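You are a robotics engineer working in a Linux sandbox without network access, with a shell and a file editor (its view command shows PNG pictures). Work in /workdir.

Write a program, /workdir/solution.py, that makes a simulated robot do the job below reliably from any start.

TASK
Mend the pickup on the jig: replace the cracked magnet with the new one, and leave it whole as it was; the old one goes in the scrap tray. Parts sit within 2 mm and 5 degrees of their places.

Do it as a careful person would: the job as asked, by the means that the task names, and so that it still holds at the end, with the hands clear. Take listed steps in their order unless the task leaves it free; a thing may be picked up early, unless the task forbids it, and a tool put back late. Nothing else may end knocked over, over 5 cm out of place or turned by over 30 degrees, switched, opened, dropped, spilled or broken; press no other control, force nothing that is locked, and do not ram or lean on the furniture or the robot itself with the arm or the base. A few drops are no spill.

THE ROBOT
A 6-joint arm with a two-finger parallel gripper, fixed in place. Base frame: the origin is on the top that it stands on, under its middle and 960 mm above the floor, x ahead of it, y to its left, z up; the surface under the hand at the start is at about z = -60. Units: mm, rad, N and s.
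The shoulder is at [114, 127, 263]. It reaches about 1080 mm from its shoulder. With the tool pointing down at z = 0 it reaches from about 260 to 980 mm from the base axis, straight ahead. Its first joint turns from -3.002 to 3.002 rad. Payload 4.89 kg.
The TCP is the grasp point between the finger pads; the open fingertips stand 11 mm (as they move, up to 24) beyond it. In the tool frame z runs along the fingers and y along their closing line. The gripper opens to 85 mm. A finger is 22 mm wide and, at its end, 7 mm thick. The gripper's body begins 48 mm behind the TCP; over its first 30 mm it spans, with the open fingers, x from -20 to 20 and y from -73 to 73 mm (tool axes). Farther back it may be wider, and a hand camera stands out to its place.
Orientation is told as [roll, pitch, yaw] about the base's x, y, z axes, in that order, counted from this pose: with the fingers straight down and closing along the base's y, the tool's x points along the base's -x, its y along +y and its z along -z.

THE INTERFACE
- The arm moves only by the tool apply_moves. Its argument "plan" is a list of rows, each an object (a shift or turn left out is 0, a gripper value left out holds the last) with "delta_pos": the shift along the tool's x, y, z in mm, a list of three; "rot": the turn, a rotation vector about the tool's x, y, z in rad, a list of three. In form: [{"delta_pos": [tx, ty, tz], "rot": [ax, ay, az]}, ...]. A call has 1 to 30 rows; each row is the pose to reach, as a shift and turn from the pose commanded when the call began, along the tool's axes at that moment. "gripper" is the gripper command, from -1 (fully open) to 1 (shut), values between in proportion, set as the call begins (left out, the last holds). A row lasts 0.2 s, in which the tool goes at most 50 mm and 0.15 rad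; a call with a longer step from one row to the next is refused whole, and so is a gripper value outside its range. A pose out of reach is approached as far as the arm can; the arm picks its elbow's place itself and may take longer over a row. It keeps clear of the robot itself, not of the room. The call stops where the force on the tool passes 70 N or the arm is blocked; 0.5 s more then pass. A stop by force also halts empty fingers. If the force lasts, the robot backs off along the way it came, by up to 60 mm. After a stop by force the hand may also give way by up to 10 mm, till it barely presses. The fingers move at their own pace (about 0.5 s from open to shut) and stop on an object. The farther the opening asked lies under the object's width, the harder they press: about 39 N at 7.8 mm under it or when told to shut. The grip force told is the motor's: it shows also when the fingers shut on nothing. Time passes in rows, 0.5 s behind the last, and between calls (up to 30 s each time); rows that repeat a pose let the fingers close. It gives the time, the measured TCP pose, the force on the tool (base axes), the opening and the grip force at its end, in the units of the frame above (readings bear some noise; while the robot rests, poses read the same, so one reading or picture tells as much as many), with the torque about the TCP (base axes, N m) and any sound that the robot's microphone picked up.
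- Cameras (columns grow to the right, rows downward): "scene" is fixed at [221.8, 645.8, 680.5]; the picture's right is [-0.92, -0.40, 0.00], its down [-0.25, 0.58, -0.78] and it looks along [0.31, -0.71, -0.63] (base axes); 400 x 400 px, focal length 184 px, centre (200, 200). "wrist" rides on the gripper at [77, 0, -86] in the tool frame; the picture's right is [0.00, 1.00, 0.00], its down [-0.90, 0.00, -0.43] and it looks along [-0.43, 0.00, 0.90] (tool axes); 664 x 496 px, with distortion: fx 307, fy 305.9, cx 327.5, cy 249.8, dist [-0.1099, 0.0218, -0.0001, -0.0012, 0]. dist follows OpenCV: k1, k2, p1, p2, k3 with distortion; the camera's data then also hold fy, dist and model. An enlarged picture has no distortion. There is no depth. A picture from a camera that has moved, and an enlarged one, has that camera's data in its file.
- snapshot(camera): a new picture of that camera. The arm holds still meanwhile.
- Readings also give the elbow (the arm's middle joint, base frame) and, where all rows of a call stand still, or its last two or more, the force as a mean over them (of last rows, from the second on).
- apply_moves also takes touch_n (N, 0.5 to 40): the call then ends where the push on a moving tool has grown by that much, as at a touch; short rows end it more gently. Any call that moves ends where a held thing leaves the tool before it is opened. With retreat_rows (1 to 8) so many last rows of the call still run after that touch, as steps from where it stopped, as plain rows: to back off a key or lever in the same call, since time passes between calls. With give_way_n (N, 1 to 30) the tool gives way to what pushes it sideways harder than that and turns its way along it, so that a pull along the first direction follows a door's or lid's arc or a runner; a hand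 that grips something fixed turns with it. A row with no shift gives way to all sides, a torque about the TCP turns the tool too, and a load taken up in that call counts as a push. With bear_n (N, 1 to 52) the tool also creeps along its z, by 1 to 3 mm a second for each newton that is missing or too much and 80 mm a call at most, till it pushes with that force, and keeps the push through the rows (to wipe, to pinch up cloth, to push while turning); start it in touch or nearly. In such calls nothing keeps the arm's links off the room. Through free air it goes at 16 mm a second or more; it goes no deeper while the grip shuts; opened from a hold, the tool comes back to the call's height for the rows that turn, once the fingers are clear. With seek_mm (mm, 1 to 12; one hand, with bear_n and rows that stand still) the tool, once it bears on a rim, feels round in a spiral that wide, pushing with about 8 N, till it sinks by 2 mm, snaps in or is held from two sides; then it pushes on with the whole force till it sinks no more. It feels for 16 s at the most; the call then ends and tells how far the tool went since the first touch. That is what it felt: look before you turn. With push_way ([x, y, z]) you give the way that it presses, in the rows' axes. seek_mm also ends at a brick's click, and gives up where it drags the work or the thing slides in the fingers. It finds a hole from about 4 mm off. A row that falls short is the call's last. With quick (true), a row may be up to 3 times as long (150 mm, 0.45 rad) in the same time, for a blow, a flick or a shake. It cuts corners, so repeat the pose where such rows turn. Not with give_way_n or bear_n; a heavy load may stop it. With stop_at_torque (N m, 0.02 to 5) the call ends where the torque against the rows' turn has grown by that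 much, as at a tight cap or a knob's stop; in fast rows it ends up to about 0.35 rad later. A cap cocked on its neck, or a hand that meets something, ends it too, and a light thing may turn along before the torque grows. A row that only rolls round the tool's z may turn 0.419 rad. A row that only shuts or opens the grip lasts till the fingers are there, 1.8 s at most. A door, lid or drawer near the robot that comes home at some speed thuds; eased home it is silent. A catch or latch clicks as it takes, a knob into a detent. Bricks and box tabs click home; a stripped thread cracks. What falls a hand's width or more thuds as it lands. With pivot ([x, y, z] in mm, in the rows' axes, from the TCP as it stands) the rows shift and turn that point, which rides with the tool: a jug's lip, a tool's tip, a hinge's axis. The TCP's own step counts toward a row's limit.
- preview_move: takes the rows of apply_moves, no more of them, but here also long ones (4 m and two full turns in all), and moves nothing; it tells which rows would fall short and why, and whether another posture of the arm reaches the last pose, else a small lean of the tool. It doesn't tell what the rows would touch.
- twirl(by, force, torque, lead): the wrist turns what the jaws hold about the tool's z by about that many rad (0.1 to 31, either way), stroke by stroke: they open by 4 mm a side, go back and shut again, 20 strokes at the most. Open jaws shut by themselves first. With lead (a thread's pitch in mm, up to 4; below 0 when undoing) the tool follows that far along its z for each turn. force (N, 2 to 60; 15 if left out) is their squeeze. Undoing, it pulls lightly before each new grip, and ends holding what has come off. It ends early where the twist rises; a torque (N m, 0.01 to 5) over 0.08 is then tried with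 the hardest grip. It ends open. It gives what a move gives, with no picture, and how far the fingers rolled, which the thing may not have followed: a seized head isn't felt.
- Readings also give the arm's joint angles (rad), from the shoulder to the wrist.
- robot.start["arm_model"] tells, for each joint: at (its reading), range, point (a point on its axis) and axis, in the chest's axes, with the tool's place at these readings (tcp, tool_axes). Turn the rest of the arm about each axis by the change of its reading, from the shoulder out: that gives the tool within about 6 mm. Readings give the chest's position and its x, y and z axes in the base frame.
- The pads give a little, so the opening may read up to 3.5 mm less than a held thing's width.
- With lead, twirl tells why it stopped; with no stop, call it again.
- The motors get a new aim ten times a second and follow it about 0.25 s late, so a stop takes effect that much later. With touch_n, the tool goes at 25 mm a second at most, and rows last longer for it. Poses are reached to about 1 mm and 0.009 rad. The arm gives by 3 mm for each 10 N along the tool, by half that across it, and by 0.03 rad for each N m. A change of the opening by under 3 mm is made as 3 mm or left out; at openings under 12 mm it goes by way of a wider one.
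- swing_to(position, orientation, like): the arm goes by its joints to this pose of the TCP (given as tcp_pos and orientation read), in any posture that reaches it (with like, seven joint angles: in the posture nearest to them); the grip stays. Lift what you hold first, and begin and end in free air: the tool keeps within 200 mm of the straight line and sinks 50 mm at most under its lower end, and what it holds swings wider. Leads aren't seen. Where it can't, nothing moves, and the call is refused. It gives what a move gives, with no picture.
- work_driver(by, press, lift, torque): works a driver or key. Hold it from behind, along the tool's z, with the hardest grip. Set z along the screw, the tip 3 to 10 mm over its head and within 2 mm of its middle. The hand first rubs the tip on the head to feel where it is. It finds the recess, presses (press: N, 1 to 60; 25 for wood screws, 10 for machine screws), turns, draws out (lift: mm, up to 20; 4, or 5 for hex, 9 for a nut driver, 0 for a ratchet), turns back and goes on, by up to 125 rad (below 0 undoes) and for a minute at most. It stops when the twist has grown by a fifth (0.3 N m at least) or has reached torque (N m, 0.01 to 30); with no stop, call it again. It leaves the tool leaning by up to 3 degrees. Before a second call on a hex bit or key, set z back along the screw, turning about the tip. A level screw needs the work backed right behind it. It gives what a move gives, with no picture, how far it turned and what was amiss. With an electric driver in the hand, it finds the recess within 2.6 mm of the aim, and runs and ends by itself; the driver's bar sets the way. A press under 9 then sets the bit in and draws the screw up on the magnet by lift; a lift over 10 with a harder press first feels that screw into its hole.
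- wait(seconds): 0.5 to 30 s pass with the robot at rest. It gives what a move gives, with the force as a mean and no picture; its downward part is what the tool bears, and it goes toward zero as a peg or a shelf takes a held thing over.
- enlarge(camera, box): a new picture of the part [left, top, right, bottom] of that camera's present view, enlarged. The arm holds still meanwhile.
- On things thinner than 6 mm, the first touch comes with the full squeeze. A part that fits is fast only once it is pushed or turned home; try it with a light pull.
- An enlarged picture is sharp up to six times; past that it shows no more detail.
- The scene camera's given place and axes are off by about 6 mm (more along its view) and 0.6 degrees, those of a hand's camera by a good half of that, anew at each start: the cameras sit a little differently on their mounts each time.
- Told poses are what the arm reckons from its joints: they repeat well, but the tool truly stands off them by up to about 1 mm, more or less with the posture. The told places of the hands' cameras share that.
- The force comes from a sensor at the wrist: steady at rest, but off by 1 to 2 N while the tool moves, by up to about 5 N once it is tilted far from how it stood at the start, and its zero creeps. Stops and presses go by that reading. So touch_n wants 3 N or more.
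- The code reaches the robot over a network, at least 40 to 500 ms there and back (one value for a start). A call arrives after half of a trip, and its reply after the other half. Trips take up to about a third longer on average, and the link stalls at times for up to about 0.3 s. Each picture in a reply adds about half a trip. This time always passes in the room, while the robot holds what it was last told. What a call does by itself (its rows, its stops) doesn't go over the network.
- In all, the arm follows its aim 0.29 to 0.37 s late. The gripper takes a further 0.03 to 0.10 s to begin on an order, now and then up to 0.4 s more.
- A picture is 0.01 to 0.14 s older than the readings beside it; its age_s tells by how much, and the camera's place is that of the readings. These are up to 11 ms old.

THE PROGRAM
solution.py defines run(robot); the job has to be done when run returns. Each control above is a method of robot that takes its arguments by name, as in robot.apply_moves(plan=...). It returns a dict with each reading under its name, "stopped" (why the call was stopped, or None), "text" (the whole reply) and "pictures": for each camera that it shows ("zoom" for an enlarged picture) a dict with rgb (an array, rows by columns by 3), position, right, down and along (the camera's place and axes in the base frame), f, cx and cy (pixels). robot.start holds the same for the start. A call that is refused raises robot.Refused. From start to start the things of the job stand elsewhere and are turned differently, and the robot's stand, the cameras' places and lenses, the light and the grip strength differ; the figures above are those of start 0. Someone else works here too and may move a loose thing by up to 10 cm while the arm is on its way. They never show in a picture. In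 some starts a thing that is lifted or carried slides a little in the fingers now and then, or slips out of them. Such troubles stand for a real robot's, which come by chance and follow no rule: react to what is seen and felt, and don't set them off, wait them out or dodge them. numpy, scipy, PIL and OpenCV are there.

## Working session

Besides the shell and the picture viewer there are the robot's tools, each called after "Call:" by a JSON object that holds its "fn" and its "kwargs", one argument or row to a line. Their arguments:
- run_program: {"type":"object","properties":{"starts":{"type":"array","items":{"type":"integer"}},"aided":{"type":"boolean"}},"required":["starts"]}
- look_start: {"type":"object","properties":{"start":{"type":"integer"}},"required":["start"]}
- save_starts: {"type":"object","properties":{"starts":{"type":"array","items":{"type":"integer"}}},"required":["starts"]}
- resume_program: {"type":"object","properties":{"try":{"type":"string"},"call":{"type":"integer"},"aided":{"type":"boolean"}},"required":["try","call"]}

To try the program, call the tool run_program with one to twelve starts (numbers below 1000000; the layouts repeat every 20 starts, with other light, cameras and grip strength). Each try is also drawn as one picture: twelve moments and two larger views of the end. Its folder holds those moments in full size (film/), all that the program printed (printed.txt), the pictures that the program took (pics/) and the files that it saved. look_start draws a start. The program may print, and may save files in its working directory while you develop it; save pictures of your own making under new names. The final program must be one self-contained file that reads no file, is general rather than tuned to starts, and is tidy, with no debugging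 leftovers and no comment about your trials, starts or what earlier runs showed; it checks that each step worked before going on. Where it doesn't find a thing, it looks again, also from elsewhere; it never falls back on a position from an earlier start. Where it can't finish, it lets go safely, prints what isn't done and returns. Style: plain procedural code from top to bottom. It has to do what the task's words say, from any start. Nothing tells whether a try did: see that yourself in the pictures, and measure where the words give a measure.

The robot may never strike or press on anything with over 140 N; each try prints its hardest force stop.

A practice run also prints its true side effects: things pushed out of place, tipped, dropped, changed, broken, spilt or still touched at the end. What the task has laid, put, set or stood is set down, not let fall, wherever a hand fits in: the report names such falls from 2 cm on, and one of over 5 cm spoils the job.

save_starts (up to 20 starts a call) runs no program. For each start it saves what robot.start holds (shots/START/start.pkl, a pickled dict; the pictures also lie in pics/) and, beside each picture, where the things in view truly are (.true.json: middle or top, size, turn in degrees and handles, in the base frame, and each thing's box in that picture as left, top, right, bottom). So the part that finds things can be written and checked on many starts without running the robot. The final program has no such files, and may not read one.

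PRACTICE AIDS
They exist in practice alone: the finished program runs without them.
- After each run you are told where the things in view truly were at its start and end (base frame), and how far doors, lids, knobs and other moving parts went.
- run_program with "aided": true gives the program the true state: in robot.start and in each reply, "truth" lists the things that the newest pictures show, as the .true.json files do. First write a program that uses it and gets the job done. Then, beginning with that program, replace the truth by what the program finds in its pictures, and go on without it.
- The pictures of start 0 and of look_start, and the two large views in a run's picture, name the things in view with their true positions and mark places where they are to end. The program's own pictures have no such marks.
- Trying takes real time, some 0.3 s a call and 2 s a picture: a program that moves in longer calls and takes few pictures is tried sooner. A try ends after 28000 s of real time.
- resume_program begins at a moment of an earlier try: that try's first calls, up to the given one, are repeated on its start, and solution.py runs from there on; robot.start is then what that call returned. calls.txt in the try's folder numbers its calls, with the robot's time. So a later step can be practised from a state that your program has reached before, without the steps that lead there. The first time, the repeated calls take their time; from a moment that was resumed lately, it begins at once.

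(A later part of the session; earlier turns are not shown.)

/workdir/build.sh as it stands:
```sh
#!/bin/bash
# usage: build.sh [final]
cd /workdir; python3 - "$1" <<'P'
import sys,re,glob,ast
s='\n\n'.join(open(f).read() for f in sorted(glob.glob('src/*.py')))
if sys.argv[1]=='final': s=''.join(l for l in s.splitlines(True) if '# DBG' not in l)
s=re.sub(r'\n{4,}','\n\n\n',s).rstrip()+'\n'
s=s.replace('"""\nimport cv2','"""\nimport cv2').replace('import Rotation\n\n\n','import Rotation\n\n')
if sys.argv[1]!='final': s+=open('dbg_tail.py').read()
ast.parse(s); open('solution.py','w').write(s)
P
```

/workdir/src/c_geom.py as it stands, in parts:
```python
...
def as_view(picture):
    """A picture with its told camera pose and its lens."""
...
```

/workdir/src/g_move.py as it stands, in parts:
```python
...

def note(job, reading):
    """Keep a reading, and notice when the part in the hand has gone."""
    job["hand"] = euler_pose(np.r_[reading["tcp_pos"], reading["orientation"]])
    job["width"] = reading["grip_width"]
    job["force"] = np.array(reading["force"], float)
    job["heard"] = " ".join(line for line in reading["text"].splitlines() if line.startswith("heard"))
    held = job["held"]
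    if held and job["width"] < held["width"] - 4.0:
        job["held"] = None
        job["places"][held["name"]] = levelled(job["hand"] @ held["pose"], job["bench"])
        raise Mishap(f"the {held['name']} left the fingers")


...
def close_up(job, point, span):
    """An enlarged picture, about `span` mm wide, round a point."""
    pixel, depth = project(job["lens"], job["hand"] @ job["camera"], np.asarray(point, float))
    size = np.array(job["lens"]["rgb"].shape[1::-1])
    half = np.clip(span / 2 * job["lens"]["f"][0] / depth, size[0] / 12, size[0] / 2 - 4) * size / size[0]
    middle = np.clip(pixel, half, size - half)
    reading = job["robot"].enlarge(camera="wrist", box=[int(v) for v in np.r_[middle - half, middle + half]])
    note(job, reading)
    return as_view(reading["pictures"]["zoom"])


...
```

```bash
cd /workdir; cat src/j_steps.py dbg_tail.py dv.py mont.py; ls runs
```

```text
# ---------------------------------------------------------------- the steps of the job

def get_ready(job):
    """Find the jig, and make sure of the new magnet and the tray before anything is taken apart."""
    find_jig(job)
    calibrate(job)
    find_loose(job, "new magnet")
    find_tray(job)


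def take_out(job, name, guess):
    """Lift a part out of the pickup and note its seat; one that has left it already is fetched from where it lies."""
    at = measure_seated(job, name, job["seats"].get(name, guess))
    if at is not None:
        job["seats"].setdefault(name, at)
        take(job, name, at, on_floor=PARTS[name]["tips"] < 1.0)
        measure_held(job)  # DBG
        lift(job)
    elif name in job["seats"]:
        fetch(job, name)
    else:
        raise Mishap(f"the {name} is not in the pickup")


def take_cover_off(job):
    map_bench(job)
    take_out(job, "cover", job["jig"] @ pose(z=PLATE_TOP))
    park(job)


def coil_seat(job, name):
    """Which of the two rows of pins a coil sits on, told by the brightness of the coils' tops."""
    if name in job["seats"]:
        return job["seats"][name]
    if "rows" not in job:
        rows = [job["jig"] @ pose(0.0, y, SPACER_TOP) for y in (-COIL_ROW, COIL_ROW)]
        view = view_before_grip(job, name, job["jig"] @ pose(z=SPACER_TOP), 30.0)
        light = [np.nanmedian(patch_tones(view, camera_of(job, view), row, 11.0, np.arange(-20, 21), (-5, 5))[0])
                 for row in rows]
        job["rows"] = {"black coil": rows[np.argmin(light)], "cream coil": rows[np.argmax(light)]}
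    return job["rows"][name]


def take_coil_off(job, name):
    map_bench(job)
    take_out(job, name, coil_seat(job, name))
    park(job)


def scrap_old_magnet(job):
    name = "cracked magnet"
    map_bench(job)
    tray = find_tray(job)
    take_out(job, name, job["jig"] @ pose(z=PLATE_TOP))
    set_down(job, tray @ pose(z=4.0))
    view = view_before_grip(job, name, job["places"][name])
    at, share = fit_pose(job, PARTS[name]["edges"], [view], job["places"][name], ON_THE_LEVEL, FROM_AFAR)
    offset = (inv(find_tray(job)) @ at)[:2, 3]
    dbg("in tray", offset, share)  # DBG
    if share < 0.5 or (np.abs(offset) > np.array(TRAY_SIZE[:2]) / 2 - 8.0).any():
        raise Mishap("the cracked magnet does not lie in the tray")


def put_magnet_in(job):
    name = "new magnet"
    map_bench(job)
    view = view_before_grip(job, name, job["jig"] @ pose(z=PLATE_TOP), 25.0)
    jig, share = fit_pose(job, SPACER_EDGES, [view], job["jig"], ON_THE_LEVEL, FROM_NEAR)
    dbg("spacers", np.round(six(inv(job["jig"]) @ jig), 3), share)  # DBG
    keep("spacers", job, view, name, job["jig"])  # DBG
    if share < 0.5:
        raise Mishap("the spacers are not in sight")
    job["seats"][name] = jig @ pose(z=PLATE_TOP)
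    install(job, name)
    release(job)
    measure_seated(job, name, job["seats"][name])


def put_coil_on(job, name):
    map_bench(job)
    install(job, name)
    release(job)
    measure_seated(job, name, job["seats"][name])


def put_cover_on(job):
    map_bench(job)
    install(job, "cover")
    pressed = 0.0
    while "snap" not in job["heard"] and job["force"][2] < 34.0 and pressed < 14.0:
        shift(job, -1.5, 0.75)
        pressed += 1.5
    dbg("press", pressed, job["heard"], job["force"])  # DBG
    shift(job, job["force"][2] * 0.3)
    release(job)
    measure_seated(job, "cover", job["seats"]["cover"])


def let_go(job):
    """After a mishap, set down whatever is still held and draw the hand up."""
    for _ in range(3):
        try:
            if job["held"]:
                lift(job)
                park(job)
            shift(job, max(0.0, job["bench"] + CLEAR_HEIGHT - job["hand"][2, 3]), 10.0)
            return
        except Mishap as mishap:
            print(f"While letting go: {mishap}.")


def run(robot):
    job = {"robot": robot, "held": None, "bench": BENCH_GUESS, "mount": np.eye(4), "places": {}, "seats": {},
           "bad spots": [], "lens": as_view(robot.start["pictures"]["wrist"])}
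    note(job, robot.start)
    job["camera"] = inv(job["hand"]) @ job["lens"]["told"]
    steps = [("find the pickup, the new magnet and the tray", get_ready, ()),
             ("take the cover off", take_cover_off, ()),
             ("take the cream coil off", take_coil_off, ("cream coil",)),
             ("take the black coil off", take_coil_off, ("black coil",)),
             ("put the cracked magnet in the scrap tray", scrap_old_magnet, ()),
             ("put the new magnet in", put_magnet_in, ()),
             ("put the black coil back", put_coil_on, ("black coil",)),
             ("put the cream coil back", put_coil_on, ("cream coil",)),
             ("click the cover on", put_cover_on, ())]
    for number, (label, step, arguments) in enumerate(steps):
        for _ in range(3):
            try:
                dbg("=====", label)  # DBG
                step(job, *arguments)
                break
            except Mishap as mishap:
                print(f"Trying to {label}: {mishap}.")
                let_go(job)
        else:
            print("Not done: " + "; ".join(left[0] for left in steps[number:]) + ".")
            return
    shift(job, job["bench"] + 200.0 - job["hand"][2, 3])
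    print("Done: the new magnet is in the closed pickup and the cracked one is in the scrap tray.")



np.set_printoptions(suppress=True, linewidth=200)
KEPT = []


def dbg(*a):
    with open("log.txt", "a") as f:
        print(*a, file=f)


def keep(kind, job, view, name, guess):
    import pickle
    KEPT.append(kind)
    v = dict(view); v["rgb"] = np.clip(np.rint(view["rgb"]), 0, 255).astype(np.uint8)
    pickle.dump(dict(kind=kind, view=v, name=name, guess=guess, mount=job["mount"], hand=job["hand"], jig=job.get("jig"), bench=job["bench"]), open(f"k{len(KEPT):02d}_{kind}.pkl", "wb"))
import json,glob,cv2,numpy as np
def loadpic(f):
    p=json.load(open(f[:-4]+'.json')); p['rgb']=cv2.imread(f)[:,:,::-1].copy(); return p
def tile(ims,cols,out='m.png',sc=1):
    h=max(i.shape[0] for i in ims); w=max(i.shape[1] for i in ims); L=[]
    for i in ims:
        c=np.zeros((h,w,3),np.uint8); c[:i.shape[0],:i.shape[1]]=i; L.append(c)
    while len(L)%cols: L.append(L[0]*0)
    m=np.vstack([np.hstack(L[i:i+cols]) for i in range(0,len(L),cols)])
    if sc!=1: m=cv2.resize(m,None,fx=sc,fy=sc,interpolation=cv2.INTER_AREA)
    cv2.imwrite(out,m)
def overlay(G,view,cam,thing,edges,reach=0.8,txt=None):
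    f=G['find_edges'](view,cam,thing,edges,reach); g=G['edge_gaps'](view,cam,thing,f)
    im=np.clip(view['rgb'],0,255).astype(np.uint8)[:,:,::-1].copy()
    m=f['pixel']+f['across']*(g*f['scale'])[:,None]
    for q,gg,w in zip(m,g,f['weight']):
        cv2.circle(im,(int(q[0]*8),int(q[1]*8)),10,(0,255,0) if abs(gg)<0.25 and w>0.2 else (0,0,255),-1,cv2.LINE_AA,3)
    if txt: cv2.putText(im,txt,(3,18),0,0.6,(0,255,255),2)
    return im
import sys,cv2,numpy as np
out=sys.argv[1]; cols=int(sys.argv[2]); sc=float(sys.argv[3]); fs=sys.argv[4:]
ims=[]
for f in fs:
    im=cv2.imread(f); c=np.zeros((500,664,3),np.uint8)
    k=min(1,500/im.shape[0],664/im.shape[1])
    if k<1: im=cv2.resize(im,None,fx=k,fy=k,interpolation=cv2.INTER_AREA)
    c[:im.shape[0],:im.shape[1]]=im[:500,:664]
    c=cv2.resize(c,None,fx=sc,fy=sc,interpolation=cv2.INTER_AREA)
    cv2.putText(c,f.replace('runs/','').replace('/pics','')[-30:],(3,14),0,0.45,(0,255,255),1); ims.append(c)
while len(ims)%cols: ims.append(ims[0]*0)
cv2.imwrite(out,np.vstack([np.hstack(ims[i:i+cols]) for i in range(0,len(ims),cols)]))
002_start1
003_start0
004_start0
005_start0
006_start0
007_start0
008_start0
009_start0
010_start0
010_start1
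010_start2
010_start3
010_start4
010_start5
010_start6
010_start7
010_start8
010_start9
011_start10
011_start11
011_start12
011_start13
011_start14
011_start15
011_start16
011_start17
011_start18
011_start19
012_start0
```

```bash
cd /workdir; python3 - <<'P'
import re
s=open('src/g_move.py').read()
s=s.replace("""    note(job, reading)
    return as_view(reading["pictures"]["zoom"])""","""    return as_view(reading["pictures"]["zoom"])""")
open('src/g_move.py','w').write(s)
P
./build.sh
```

```text
(no output)
```

Call:
{"fn": "run_program", "kwargs": {
  "starts": [0]
}}

```text
start 0: the program ran to its end; ended at 449 s after 347 calls; force stops 0; side effects: none; picture: runs/013_start0/film.png
truly, at the start (base frame, mm): new magnet middle [453.0, 242.0, -57.0], turned -118.0 degrees; pickup cover middle [555.0, 160.0, -30.0], turned 180.0 degrees; hum scrap top [334.0, 122.0, -56.0], turned -158.0 degrees; sponge middle [540.0, -100.0, -44.0]; maple offcut middle [360.0, -120.0, -50.0], turned 180.0 degrees; scrap tray middle [334.0, 122.0, -46.0], turned -158.0 degrees; pickup chart middle [655.0, 32.0, -32.0], turned 180.0 degrees; open tin of wax middle [480.0, -240.0, -52.0], turned 180.0 degrees; rewound cream pickup middle [701.0, -113.0, -51.0], turned 174.0 degrees; masking tape middle [360.0, -340.0, -47.0], turned 180.0 degrees; magnet rest middle [705.0, 200.0, -53.0], turned 180.0 degrees
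truly, at the end (base frame, mm): pickup cover middle [555.0, 160.0, -30.0], turned -180.0 degrees; cracked magnet middle [333.0, 124.0, -53.0], turned -159.0 degrees; hum scrap top [333.0, 123.0, -56.0], turned -159.0 degrees; pickup chart middle [655.0, 32.0, -32.0], turned 180.0 degrees; magnet rest middle [705.0, 200.0, -53.0], turned 180.0 degrees; scrap tray middle [333.0, 123.0, -46.0], turned -159.0 degrees; sponge middle [540.0, -100.0, -44.0]; rewound cream pickup middle [701.0, -113.0, -51.0], turned 174.0 degrees; maple offcut middle [360.0, -120.0, -50.0], turned 180.0 degrees
truly, parts that move: tone knob turns from 0 (shut) to 280 (open) degrees: 140 at the start, 140 to 140 on the way, 140 at the end; volume knob turns from 0 (shut) to 280 (open) degrees: 140 at the start, 140 to 140 on the way, 140 at the end; temperature dial turns from 0 (shut) to 180 (open) degrees: 0 at the start, 0 to 0 on the way, 0 at the end
Done: the new magnet is in the closed pickup and the cracked one is in the scrap tray.
```

```bash
cd /workdir; d=$(ls -d runs/* | tail -1); grep -v '^  move' $d/log.txt
```

```text
===== find the pickup, the new magnet and the tray
jig 0.9986491 [553.776 160.548 -60.925   0.      0.     -0.001] 0.990909090909091
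calib [ 0.5168  0.8862 -1.2329 -0.0003  0.0024  0.004   1.2548 -0.959  -0.0037] [555.03  159.588 -59.9     0.      0.     -0.005] [0.54 0.85 0.72 0.97 0.75]
seek new magnet 1.0 [452.53 243.34 -54.9    0.     0.     1.08]
loose new magnet 1.0 [453.348 242.099 -61.387   0.021  -0.028   1.083] 1.0
      [453.483 242.286 -59.927  -0.013   0.016   1.082] 0.019 0.85
tray [335.03 125.59 -59.9    0.     0.     0.37] [124.78111267  94.77046967]
===== take the cover off
seated cover [ 0.141 -0.195 -0.    -0.    -0.     0.007] 0.66 free [ 0.183 -0.298 -0.901 -0.001  0.007  0.   ] 0.85
held cover [ 0.342  0.076 -0.899 -0.     0.006 -0.006] 0.7 tight [ 0.157 -0.037 -0.014 -0.     0.    -0.006] 0.46
set down cover [790.1 173.5 -59.9   0.    0.   -0. ] -0.10000139151696175
===== take the cream coil off
seated cream coil [-0.095 -0.284 -0.     0.     0.    -0.006] 0.93 free [ 0.014 -0.503 -0.737  0.02  -0.014  0.008] 0.99
held cream coil [-0.243 -0.593 -0.606  0.005  0.     0.005] 1.0 tight [-0.225 -0.206 -0.035  0.001 -0.     0.006] 0.98
set down cream coil [555.28 214.59 -59.9    0.     0.    -0.  ] -2.1587685807844537e-06
===== take the black coil off
seated black coil [ 0.006 -0.223 -0.    -0.    -0.     0.001] 1.0 free [-0.018 -1.269 -0.831 -0.047  0.001  0.   ] 1.0
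held black coil [ 0.26  -0.747 -0.598 -0.023 -0.     0.001] 1.0 tight [ 0.257 -0.027 -0.022 -0.     0.     0.001] 1.0
set down black coil [692.52 156.45 -59.9    0.     0.    -0.  ] -0.20000170352753344
===== put the cracked magnet in the scrap tray
tray [333.03 123.59 -59.9    0.     0.     0.37] [115.94503021  98.06130219]
seated cracked magnet [ 0.109  0.077  0.    -0.     0.     0.004] 0.62 free [-2.541  0.008  5.301  0.003  0.077  0.   ] 0.73
floor 0.1749998854332464
held cracked magnet [-1.488 -0.365  0.305 -0.    -0.023 -0.001] 0.68 tight [-0.68  -0.436 -0.001 -0.    -0.    -0.006] 0.75
set down cracked magnet [333.03 123.59 -55.9    0.     0.     0.37] 0.1749999998864098
tray [333.03 123.59 -59.9    0.     0.     0.37] [115.87736511  97.52600098]
in tray [0.31558112 0.17735428] 0.9
===== put the new magnet in
spacers [ 0.368 -0.08  -0.     0.     0.    -0.   ] 1.0
loose new magnet 1.0 [453.224 242.259 -61.632   0.035  -0.019   1.082] 1.0
      [453.385 242.371 -60.497  -0.005   0.012   1.082] 0.012 0.92
ways [(0.0, False, 0.0), (0.0, False, -6.0), (0.0, False, 6.0), (0.0, False, -12.0), (0.0, False, 12.0), (0.01, True, 0.0), (0.0, False, -18.0), (0.0, False, 18.0)]
floor -0.024999999999984368
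held new magnet [ 1.07  -0.098 -1.028  0.001  0.008  0.001] 0.71 tight [-0.102 -0.06  -0.004  0.     0.    -0.   ] 0.61
held new magnet [ 2.277  0.43  -2.001 -0.001  0.033 -0.008] 0.65 tight [-0.4    0.103 -0.003 -0.    -0.    -0.001] 0.66
held new magnet [ 1.179  0.348  0.533 -0.    -0.038  0.002] 0.64 tight [ 2.543  0.331  0.001 -0.    -0.     0.001] 0.68
lower False 4.27 [-0.568 -0.123  4.272  0.002  0.001 -0.001]
lower False 2.17 [-0.165 -0.621  2.172  0.002  0.001 -0.001]
lower False 0.07 [-0.27   0.378  0.072  0.002  0.001 -0.001]
lower True -0.13 [-0.267 -0.322 -0.128  0.002  0.001 -0.001]
seated new magnet [ 0.744 -0.398  0.     0.     0.     0.008] 0.68 free [-0.677 -0.361  2.147  0.021  0.044  0.013] 0.87
===== put the black coil back
loose black coil 1.0 [692.197 155.936 -60.437  -0.001   0.004  -0.003] 1.0
      [692.274 155.902 -59.269  -0.003  -0.002  -0.003] 0.004 1.0
ways [(0.0, True, 0.0)]
held black coil [-0.666 -0.869 -0.712 -0.015 -0.     0.002] 1.0 tight [-0.651 -0.148 -0.021 -0.    -0.     0.002] 1.0
held black coil [-0.72  -1.114 -0.879 -0.016 -0.     0.002] 1.0 tight [-0.707 -0.245 -0.017 -0.    -0.     0.001] 1.0
held black coil [ 0.298 -0.772 -0.983 -0.017  0.     0.   ] 1.0 tight [ 0.316  0.19  -0.016 -0.    -0.     0.001] 1.0
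lower False 4.28 [-0.059 -0.008  4.283 -0.     0.001  0.001]
lower False 2.28 [-0.159  0.092  2.283 -0.     0.001  0.001]
lower True 0.18 [-0.34   0.291  0.183 -0.    -0.     0.001]
seated black coil [ 0.144  0.503 -0.    -0.    -0.     0.003] 1.0 free [ 0.143 -0.381 -0.62  -0.044 -0.     0.003] 1.0
===== put the cream coil back
loose cream coil 1.0 [555.621 215.509 -60.311   0.074  -0.008   0.002] 1.0
      [555.502 214.925 -59.753   0.022  -0.002   0.002] 0.022 0.95
ways [(0.0, True, 0.0)]
held cream coil [ 0.262 -0.767 -0.847  0.001  0.003  0.001] 1.0 tight [ 0.291 -0.122 -0.033  0.001 -0.     0.003] 0.95
held cream coil [ 0.283 -1.204 -0.614  0.002  0.002  0.001] 0.95 tight [ 0.296 -0.758 -0.027  0.001 -0.     0.003] 0.92
held cream coil [-0.251 -0.184 -0.883 -0.002  0.001 -0.001] 1.0 tight [-0.218  0.529 -0.029  0.001 -0.    -0.   ] 0.95
lower False 5.17 [ 0.485 -0.195  5.173 -0.001  0.    -0.002]
lower False 2.57 [ 0.686 -0.293  2.573 -0.001  0.    -0.002]
lower False 0.27 [-0.077 -0.063  0.273  0.001 -0.002 -0.002]
lower True 0.17 [-0.077 -0.063  0.173  0.001 -0.002 -0.002]
seated cream coil [-0.31   0.187 -0.     0.     0.    -0.01 ] 0.95 free [-0.238  0.176 -0.445  0.024 -0.01   0.002] 0.98
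===== click the cover on
loose cover 0.99 [790.292 174.351 -59.822   0.009  -0.037  -0.008] 0.97
      [789.656 174.189 -60.06    0.      0.012  -0.013] 0.012 1.0
ways [(0.0, False, 0.0), (0.0, False, -6.0), (0.0, False, 6.0), (0.0, False, -12.0), (0.0, False, 12.0), (0.0, False, -18.0), (0.0, False, 18.0), (0.04, True, 0.0)]
held cover [-0.384 -0.368 -0.275 -0.001  0.014 -0.002] 0.82 tight [-0.039 -0.336 -0.015  0.     0.    -0.001] 0.61
held cover [-0.293 -0.352 -0.318 -0.     0.011 -0.001] 0.82 tight [-0.046 -0.346 -0.026 -0.     0.    -0.001] 0.62
held cover [-0.758 -0.192 -0.247  0.001  0.018  0.001] 0.81 tight [-0.282 -0.212 -0.011 -0.     0.    -0.   ] 0.59
lower False 15.57 [ 0.588 -0.854 15.574 -0.001 -0.001  0.001]
lower True 15.07 [-0.136  0.4   15.074  0.001  0.     0.001]
lower False 15.67 [-0.063 -0.048 15.674  0.003  0.001  0.001]
lower True 15.47 [-0.262  0.3   15.474  0.001  0.001  0.001]
lower False 14.57 [ 0.639  0.798 14.574  0.001  0.001  0.001]
lower False 12.97 [ 1.236 -0.403 12.974  0.001  0.001  0.001]
lower False 10.77 [ 1.437 -0.103 10.774  0.001  0.001  0.001]
lower False 8.27 [ 0.036 -0.401  8.274  0.001  0.001  0.001]
lower False 5.47 [ 0.436 -0.301  5.474  0.001  0.001  0.001]
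lower False 3.17 [ 0.436 -0.301  3.174  0.001  0.001  0.001]
lower False 1.17 [0.738 0.298 1.174 0.001 0.001 0.001]
lower True 1.07 [0.738 0.298 1.074 0.001 0.001 0.001]
press 9.0 heard: snap [-7.5 -1.  20. ]
seated cover [ 0.313  0.046 -0.    -0.    -0.    -0.003] 0.68 free [ 0.352  0.152 -0.803 -0.001  0.008 -0.   ] 0.88
```

View /workdir/runs/013_start0/film.png

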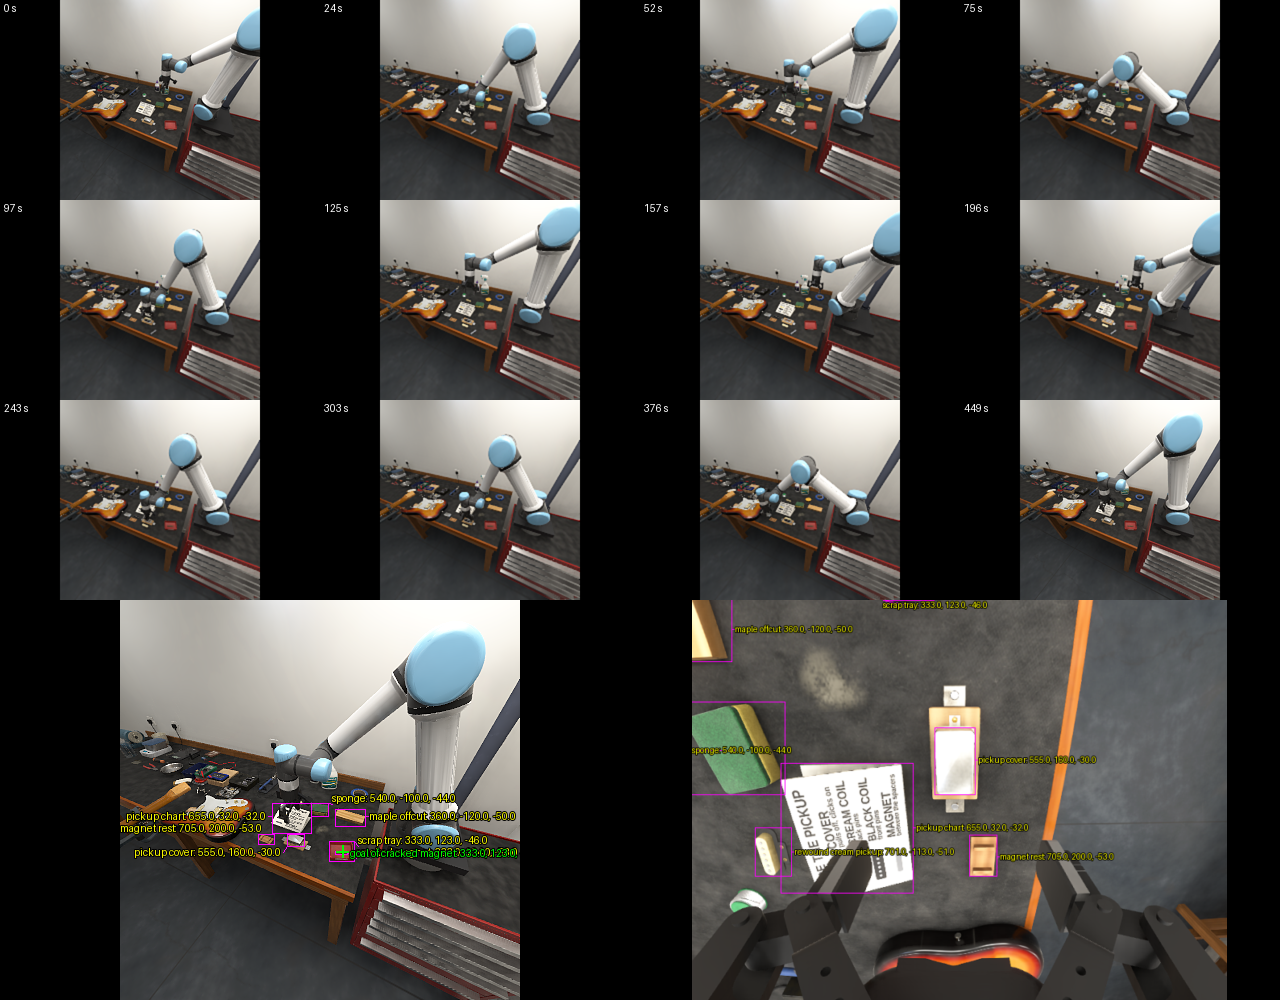

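```bash
cd /workdir; d=runs/013_start0; awk '/click the cover on/{f=1} f' $d/log.txt | sed -n '8,200p' | cut -c1-200
```

```text
ways [(0.0, False, 0.0), (0.0, False, -6.0), (0.0, False, 6.0), (0.0, False, -12.0), (0.0, False, 12.0), (0.0, False, -18.0), (0.0, False, 18.0), (0.04, True, 0.0)]
  move [789.98 174.21 -11.52   0.     0.    -0.01] -> [789.9, 174.1, -11.8] [0.004, -0.002, -0.012] [-0.1, -0.2, -0.1] 51.1 None 371.0
  move [789.98 174.21 -33.52   0.     0.    -0.01] -> [790.1, 174.1, -33.8] [0.004, -0.002, -0.012] [0.3, -0.2, -0.1] 51.1 None 373.9
held cover [-0.384 -0.368 -0.275 -0.001  0.014 -0.002] 0.82 tight [-0.039 -0.336 -0.015  0.     0.    -0.001] 0.61
  move [790.1  174.   -24.7    0.    -0.    -0.01] -> [790.1, 174.0, -24.4] [0.004, -0.004, -0.012] [0.2, -0.4, -0.9] 40.4 None 378.0
  move [790.1  174.     9.3    0.    -0.    -0.01] -> [790.2, 173.9, 9.3] [0.004, -0.004, -0.012] [0.2, -0.4, -1.1] 40.4 None 379.8
held cover [-0.293 -0.352 -0.318 -0.     0.011 -0.001] 0.82 tight [-0.046 -0.346 -0.026 -0.     0.    -0.001] 0.62
  move [555.34 159.53   9.33   0.    -0.     0.  ] -> [555.4, 160.3, 10.6] [-0.002, 0.0, 0.005] [0.7, 0.0, -0.3] 40.4 None 383.2
held cover [-0.758 -0.192 -0.247  0.001  0.018  0.001] 0.81 tight [-0.282 -0.212 -0.011 -0.     0.    -0.   ] 0.59
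  move [555.34 159.53   4.93   0.    -0.     0.  ] -> [555.1, 159.7, 4.6] [0.002, -0.007, 0.005] [0.4, -0.1, -0.3] 40.4 None 384.6
  move [555.34 159.53   4.6    0.    -0.     0.  ] -> [555.1, 159.7, 4.5] [0.002, -0.007, 0.005] [0.3, -0.1, -0.1] 40.4 None 385.6
  move [555.34 159.53   4.6    0.    -0.     0.  ] -> [555.1, 159.7, 4.5] [0.002, -0.007, 0.005] [0.2, -0.1, -0.1] 40.4 None 386.6
  move [555.34 159.53   4.6    0.    -0.     0.  ] -> [555.8, 158.7, 4.4] [0.002, -0.007, 0.005] [0.5, -0.2, -0.1] 40.4 None 387.5
  move [555.8  158.7    2.     0.    -0.01   0.  ] -> [555.9, 158.7, 2.9] [0.003, -0.005, 0.005] [0.7, -0.3, 2.1] 40.4 None 388.9
lower False 15.57 [ 0.588 -0.854 15.574 -0.001 -0.001  0.001]
  move [555.34 159.53   2.9    0.    -0.     0.  ] -> [555.4, 159.6, 2.6] [0.003, -0.004, 0.005] [-0.1, 0.5, 3.9] 40.4 None 389.8
  move [555.4 159.6   0.2   0.   -0.    0. ] -> [555.2, 159.9, 2.4] [0.005, -0.004, 0.005] [0.2, 0.2, 1.0] 40.4 stopped in row 3: the force on the tool changed by as much as was asked; the commanded p
lower True 15.07 [-0.136  0.4   15.074  0.001  0.     0.001]
  move [555.2  159.9    3.93   0.    -0.     0.  ] -> [555.2, 159.5, 4.2] [0.005, -0.004, 0.005] [0.5, 0.0, -0.7] 40.4 None 392.1
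  move [554.64 159.52   4.2    0.    -0.     0.  ] -> [555.2, 159.5, 4.3] [0.005, -0.004, 0.005] [0.6, -0.4, -0.8] 40.4 None 393.1
  move [554.64 159.52   4.2    0.    -0.     0.  ] -> [553.9, 159.8, 4.1] [0.005, -0.004, 0.005] [0.4, -0.4, -0.4] 40.4 None 394.0
  move [554.64 159.52   4.2    0.    -0.     0.  ] -> [555.4, 159.3, 3.8] [0.005, -0.004, 0.005] [0.5, -0.6, -0.6] 40.4 None 395.0
  move [555.4 159.3   1.4   0.   -0.    0. ] -> [555.3, 159.4, 3.0] [0.007, -0.003, 0.005] [0.1, -0.2, 2.4] 40.4 None 396.4
lower False 15.67 [-0.063 -0.048 15.674  0.003  0.001  0.001]
  move [554.64 159.52   3.     0.    -0.     0.  ] -> [554.8, 159.2, 3.0] [0.007, -0.005, 0.005] [1.4, 0.0, 2.6] 40.4 None 397.3
  move [554.64 159.52   3.     0.    -0.     0.  ] -> [553.8, 159.8, 2.7] [0.007, -0.003, 0.005] [1.1, 0.0, 2.2] 40.4 None 398.3
  move [554.64 159.52   3.     0.    -0.     0.  ] -> [555.1, 159.6, 2.7] [0.009, -0.003, 0.005] [-0.8, 0.6, 5.9] 40.4 None 399.2
  move [555.1  159.6    0.3    0.01  -0.     0.  ] -> [555.1, 159.8, 2.8] [0.005, -0.003, 0.005] [0.5, -0.1, -0.2] 40.4 stopped in row 3: the force on the tool changed by as much as was asked; the com
lower True 15.47 [-0.262  0.3   15.474  0.001  0.001  0.001]
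  move [555.1  159.8    3.93   0.    -0.     0.  ] -> [555.0, 159.8, 3.7] [0.005, -0.003, 0.005] [0.1, -0.2, -0.8] 40.4 None 401.6
  move [556.04 159.53   3.7    0.    -0.     0.  ] -> [555.3, 158.9, 3.3] [0.005, -0.003, 0.005] [0.1, -0.2, -0.5] 40.4 None 402.5
  move [556.04 159.53   3.7    0.    -0.     0.  ] -> [556.5, 159.2, 3.2] [0.005, -0.003, 0.005] [0.3, -0.1, -0.5] 40.4 None 403.5
  move [556.04 159.53   3.7    0.    -0.     0.  ] -> [555.9, 160.2, 4.1] [0.005, -0.003, 0.005] [0.2, -0.3, -0.6] 40.4 None 404.4
  move [555.9 160.2   1.7   0.   -0.    0. ] -> [556.0, 160.3, 1.9] [0.005, -0.003, 0.005] [0.0, -0.4, -0.4] 40.4 None 405.8
lower False 14.57 [ 0.639  0.798 14.574  0.001  0.001  0.001]
  move [556.04 159.53   1.9    0.    -0.     0.  ] -> [556.5, 159.3, 1.9] [0.005, -0.003, 0.005] [-0.4, -0.1, -0.3] 40.4 None 406.8
  move [556.04 159.53   1.9    0.    -0.     0.  ] -> [554.9, 159.7, 1.6] [0.005, -0.003, 0.005] [0.1, -0.2, -0.5] 40.4 None 407.7
  move [556.04 159.53   1.9    0.    -0.     0.  ] -> [556.5, 159.2, 2.5] [0.005, -0.003, 0.005] [0.1, -0.3, -0.6] 40.4 None 408.7
  move [556.5 159.2   0.1   0.   -0.    0. ] -> [556.6, 159.1, 0.3] [0.005, -0.003, 0.005] [0.0, -0.6, -0.4] 40.4 None 410.0
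lower False 12.97 [ 1.236 -0.403 12.974  0.001  0.001  0.001]
  move [556.04 159.53   0.3    0.    -0.     0.  ] -> [556.6, 159.1, 0.3] [0.005, -0.003, 0.005] [0.1, -0.4, -0.4] 40.4 None 411.0
  move [556.04 159.53   0.3    0.    -0.     0.  ] -> [554.9, 159.8, 0.1] [0.005, -0.003, 0.005] [0.5, -0.4, -0.4] 40.4 None 411.9
  move [556.04 159.53   0.3    0.    -0.     0.  ] -> [556.5, 159.5, 0.2] [0.005, -0.003, 0.005] [-0.2, -0.2, -0.3] 40.4 None 412.9
  move [556.5 159.5  -2.2   0.   -0.    0. ] -> [556.8, 159.4, -1.9] [0.005, -0.003, 0.005] [-0.1, -0.4, -0.1] 40.4 None 414.2
lower False 10.77 [ 1.437 -0.103 10.774  0.001  0.001  0.001]
  move [556.04 159.53  -1.9    0.    -0.     0.  ] -> [555.2, 159.8, -2.1] [0.005, -0.003, 0.005] [0.3, -0.3, -0.3] 40.4 None 415.2
  move [556.04 159.53  -1.9    0.    -0.     0.  ] -> [556.7, 159.5, -2.1] [0.005, -0.003, 0.005] [0.4, -0.1, -0.5] 40.4 None 416.1
  move [556.04 159.53  -1.9    0.    -0.     0.  ] -> [555.9, 159.4, -2.2] [0.005, -0.003, 0.005] [0.4, -0.4, -0.5] 40.4 None 417.1
  move [555.9 159.4  -4.6   0.   -0.    0. ] -> [555.4, 159.1, -4.4] [0.005, -0.003, 0.005] [0.2, -0.4, -0.5] 40.4 None 418.4
lower False 8.27 [ 0.036 -0.401  8.274  0.001  0.001  0.001]
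  move [556.04 159.53  -4.4    0.    -0.     0.  ] -> [556.0, 160.3, -4.6] [0.005, -0.003, 0.005] [0.3, -0.4, -0.6] 40.4 None 419.4
  move [556.04 159.53  -4.4    0.    -0.     0.  ] -> [556.5, 159.3, -3.7] [0.005, -0.003, 0.005] [0.3, -0.2, -0.5] 40.4 None 420.4
  move [556.04 159.53  -4.4    0.    -0.     0.  ] -> [556.6, 159.4, -4.7] [0.005, -0.003, 0.005] [0.3, 0.0, -0.6] 40.4 None 421.4
  move [556.6 159.4  -7.1   0.   -0.    0. ] -> [555.8, 159.2, -7.2] [0.005, -0.003, 0.005] [0.3, -0.5, -0.5] 40.4 None 422.7
lower False 5.47 [ 0.436 -0.301  5.474  0.001  0.001  0.001]
  move [556.04 159.53  -7.2    0.    -0.     0.  ] -> [555.8, 159.2, -7.1] [0.005, -0.003, 0.005] [0.3, -0.3, -0.5] 40.4 None 423.6
  move [556.04 159.53  -7.2    0.    -0.     0.  ] -> [556.3, 160.4, -7.3] [0.005, -0.003, 0.005] [0.2, -0.6, -0.4] 40.4 None 424.6
  move [556.04 159.53  -7.2    0.    -0.     0.  ] -> [555.8, 159.3, -7.4] [0.005, -0.003, 0.005] [0.5, -0.5, -0.7] 40.4 None 425.6
  move [555.8 159.3  -9.8   0.   -0.    0. ] -> [555.8, 159.2, -9.5] [0.005, -0.003, 0.005] [0.2, 0.7, -0.2] 40.4 None 427.2
lower False 3.17 [ 0.436 -0.301  3.174  0.001  0.001  0.001]
  move [556.04 159.53  -9.5    0.    -0.     0.  ] -> [555.8, 159.2, -9.5] [0.005, -0.003, 0.005] [0.4, 1.0, -0.4] 40.4 None 428.2
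  move [556.04 159.53  -9.5    0.    -0.     0.  ] -> [556.3, 159.6, -9.7] [0.005, -0.001, 0.005] [-1.4, -0.1, -0.3] 40.4 None 429.1
  move [556.04 159.53  -9.5    0.    -0.     0.  ] -> [556.3, 159.6, -9.7] [0.005, -0.001, 0.005] [-1.6, 0.1, -0.3] 40.4 None 430.1
  move [556.3  159.6  -12.1    0.01  -0.     0.01] -> [556.1, 159.8, -11.5] [0.005, -0.003, 0.005] [-0.3, -0.2, 0.4] 40.4 None 431.6
lower False 1.17 [0.738 0.298 1.174 0.001 0.001 0.001]
  move [556.1 159.8 -13.9   0.   -0.    0. ] -> [556.1, 159.8, -11.6] [0.005, -0.003, 0.005] [0.3, -0.3, 0.8] 40.4 stopped in row 4: the force on the tool changed by as much as was asked; the commande
lower True 1.07 [0.738 0.298 1.074 0.001 0.001 0.001]
  move [556.1 159.8 -13.1   0.   -0.    0. ] -> [556.1, 159.8, -11.6] [0.004, -0.003, 0.005] [-0.3, -0.3, 2.6] 40.4 None 434.2
  move [556.1 159.8 -13.1   0.   -0.    0. ] -> [556.1, 159.8, -11.7] [0.004, -0.003, 0.005] [-1.7, -0.4, 8.4] 40.4 None 435.4
  move [556.1 159.8 -13.2   0.   -0.    0. ] -> [556.2, 159.8, -11.8] [0.004, -0.003, 0.005] [-2.6, -0.5, 10.9] 40.4 None 436.6
  move [556.2 159.8 -13.3   0.   -0.    0. ] -> [556.3, 159.8, -11.9] [0.004, -0.003, 0.005] [-4.1, -0.6, 16.4] 40.4 None 437.8
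  move [556.3 159.8 -13.4   0.   -0.    0. ] -> [556.4, 159.8, -12.0] [0.005, -0.003, 0.005] [-4.9, -0.7, 19.0] 40.4 None 438.9
  move [556.4 159.8 -13.5   0.   -0.    0. ] -> [555.7, 160.0, -12.8] [0.002, -0.003, 0.005] [-7.5, -1.0, 20.0] 40.4 None 440.1
press 9.0 heard: snap [-7.5 -1.  20. ]
  move [555.7 160.   -6.8   0.   -0.    0. ] -> [555.7, 159.9, -12.8] [0.002, -0.003, 0.005] [-1.1, 0.0, 5.6] 40.4 None 441.0
  move [555.7 159.9  13.1   0.   -0.    0. ] -> [555.4, 159.9, 11.8] [0.002, -0.003, 0.005] [0.5, -0.3, -0.4] 49.2 None 444.4
  move [555.5  159.7   25.1    0.01  -0.     0.01] -> [555.5, 159.6, 24.2] [0.01, -0.002, 0.005] [0.3, -0.4, -0.6] 85.2 None 446.5
  move [555.17 159.39  17.48   0.     0.     0.  ] -> [555.7, 158.8, 17.8] [0.004, -0.003, -0.003] [0.3, -0.2, 0.2] 85.2 None 447.4
seated cover [ 0.313  0.046 -0.    -0.    -0.    -0.003] 0.68 free [ 0.352  0.152 -0.803 -0.001  0.008 -0.   ] 0.88
  move [555.7 158.8 140.1   0.   -0.   -0. ] -> [555.3, 159.6, 140.0] [0.0, -0.002, -0.003] [0.1, -0.5, -0.5] 85.2 None 449.3
```

```bash
cd /workdir; tail -25 runs/013_start0/calls.txt | cut -c1-400; cat > solution.py <<'P'
import numpy as np
def run(robot):
    f=open('log.txt','w')
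    cmd=np.array(robot.start['tcp_pos'],float)
    def mv(d,rows=1,hold=0,tag='',**k):
        d=np.array(d,float); t=d*[-1,1,-1]
        plan=[{'delta_pos':(t*(i+1)/rows).tolist(),'rot':[0,0,0]} for i in range(rows)]+[{'delta_pos':t.tolist(),'rot':[0,0,0]}]*hold
        r=robot.apply_moves(plan=plan,**k); cmd[:]+=d
        print(tag,d,'err',np.round(np.array(r['tcp_pos'])-cmd,2),r['tcp_pos'],r['orientation'],np.round(r['joint_angles'],4) if 'joint_angles' in r else '',file=f,flush=True)
        return r
    r=mv([100,180,-170],8); print(r['text'],list(r.keys()),file=f)
    for s,n in((0.1,14),(-0.1,14),(0.3,8),(-0.3,8),(0.6,6),(-0.6,6)):
        for i in range(n): mv([s,0,0],tag='x')
    for s,n in((0.15,10),(-0.15,10)):
        for i in range(n): mv([0,s,0],tag='y')
    for i in range(4):
        mv([0,0,-2.4],3,tag='z')
    for i in range(4):
        mv([0,0,2.4],3,tag='z')
    for i in range(3):
        mv([0,0,0],1,tag='0')
    for i in range(3):
        mv([5,0,0],1,4,tag='hold'); mv([-5,0,0],1,4,tag='hold')
    for i in range(3):
        mv([0,0,-10],10,tag='slow'); mv([0,0,10],10,tag='slow')
    for i in range(3):
        mv([0,0,-10],10,tag='touch',touch_n=5); mv([0,0,10],10,tag='touch',touch_n=5)
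P
```

```text
323 421.4 s apply_moves
324 422.7 s apply_moves
325 423.6 s apply_moves
326 424.6 s apply_moves
327 425.6 s apply_moves
328 427.2 s apply_moves
329 428.2 s apply_moves
330 429.1 s apply_moves
331 430.1 s apply_moves
332 431.6 s apply_moves
333 433.1 s apply_moves
334 434.2 s apply_moves
335 435.4 s apply_moves
336 436.6 s apply_moves
337 437.8 s apply_moves
338 438.9 s apply_moves
339 440.1 s apply_moves
340 441.0 s apply_moves
341 442.6 s apply_moves
342 444.4 s apply_moves
343 445.5 s apply_moves
344 446.5 s apply_moves
345 447.4 s apply_moves
346 447.6 s enlarge
347 449.3 s apply_moves
```

Call:
{"fn": "run_program", "kwargs": {
  "starts": [0],
  "aided": true
}}

```text
start 0: the program ran to its end; ended at 133 s after 106 calls; force stops 0; side effects: none; picture: runs/014_start0/film.png
truly, at the start (base frame, mm): new magnet middle [453.0, 242.0, -57.0], turned -118.0 degrees; pickup cover middle [555.0, 160.0, -30.0], turned 180.0 degrees; hum scrap top [334.0, 122.0, -56.0], turned -158.0 degrees; sponge middle [540.0, -100.0, -44.0]; maple offcut middle [360.0, -120.0, -50.0], turned 180.0 degrees; scrap tray middle [334.0, 122.0, -46.0], turned -158.0 degrees; pickup chart middle [655.0, 32.0, -32.0], turned 180.0 degrees; open tin of wax middle [480.0, -240.0, -52.0], turned 180.0 degrees; rewound cream pickup middle [701.0, -113.0, -51.0], turned 174.0 degrees; masking tape middle [360.0, -340.0, -47.0], turned 180.0 degrees; magnet rest middle [705.0, 200.0, -53.0], turned 180.0 degrees
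truly, at the end (base frame, mm): new magnet middle [453.0, 242.0, -57.0], turned -118.0 degrees; pickup cover middle [555.0, 160.0, -30.0], turned 180.0 degrees; hum scrap top [334.0, 122.0, -56.0], turned -158.0 degrees; pickup chart middle [655.0, 32.0, -32.0], turned 180.0 degrees; magnet rest middle [705.0, 200.0, -53.0], turned 180.0 degrees; scrap tray middle [334.0, 122.0, -46.0], turned -158.0 degrees; sponge middle [540.0, -100.0, -44.0]; rewound cream pickup middle [701.0, -113.0, -51.0], turned 174.0 degrees; maple offcut middle [360.0, -120.0, -50.0], turned 180.0 degrees; open tin of wax middle [480.0, -240.0, -52.0], turned 180.0 degrees
```

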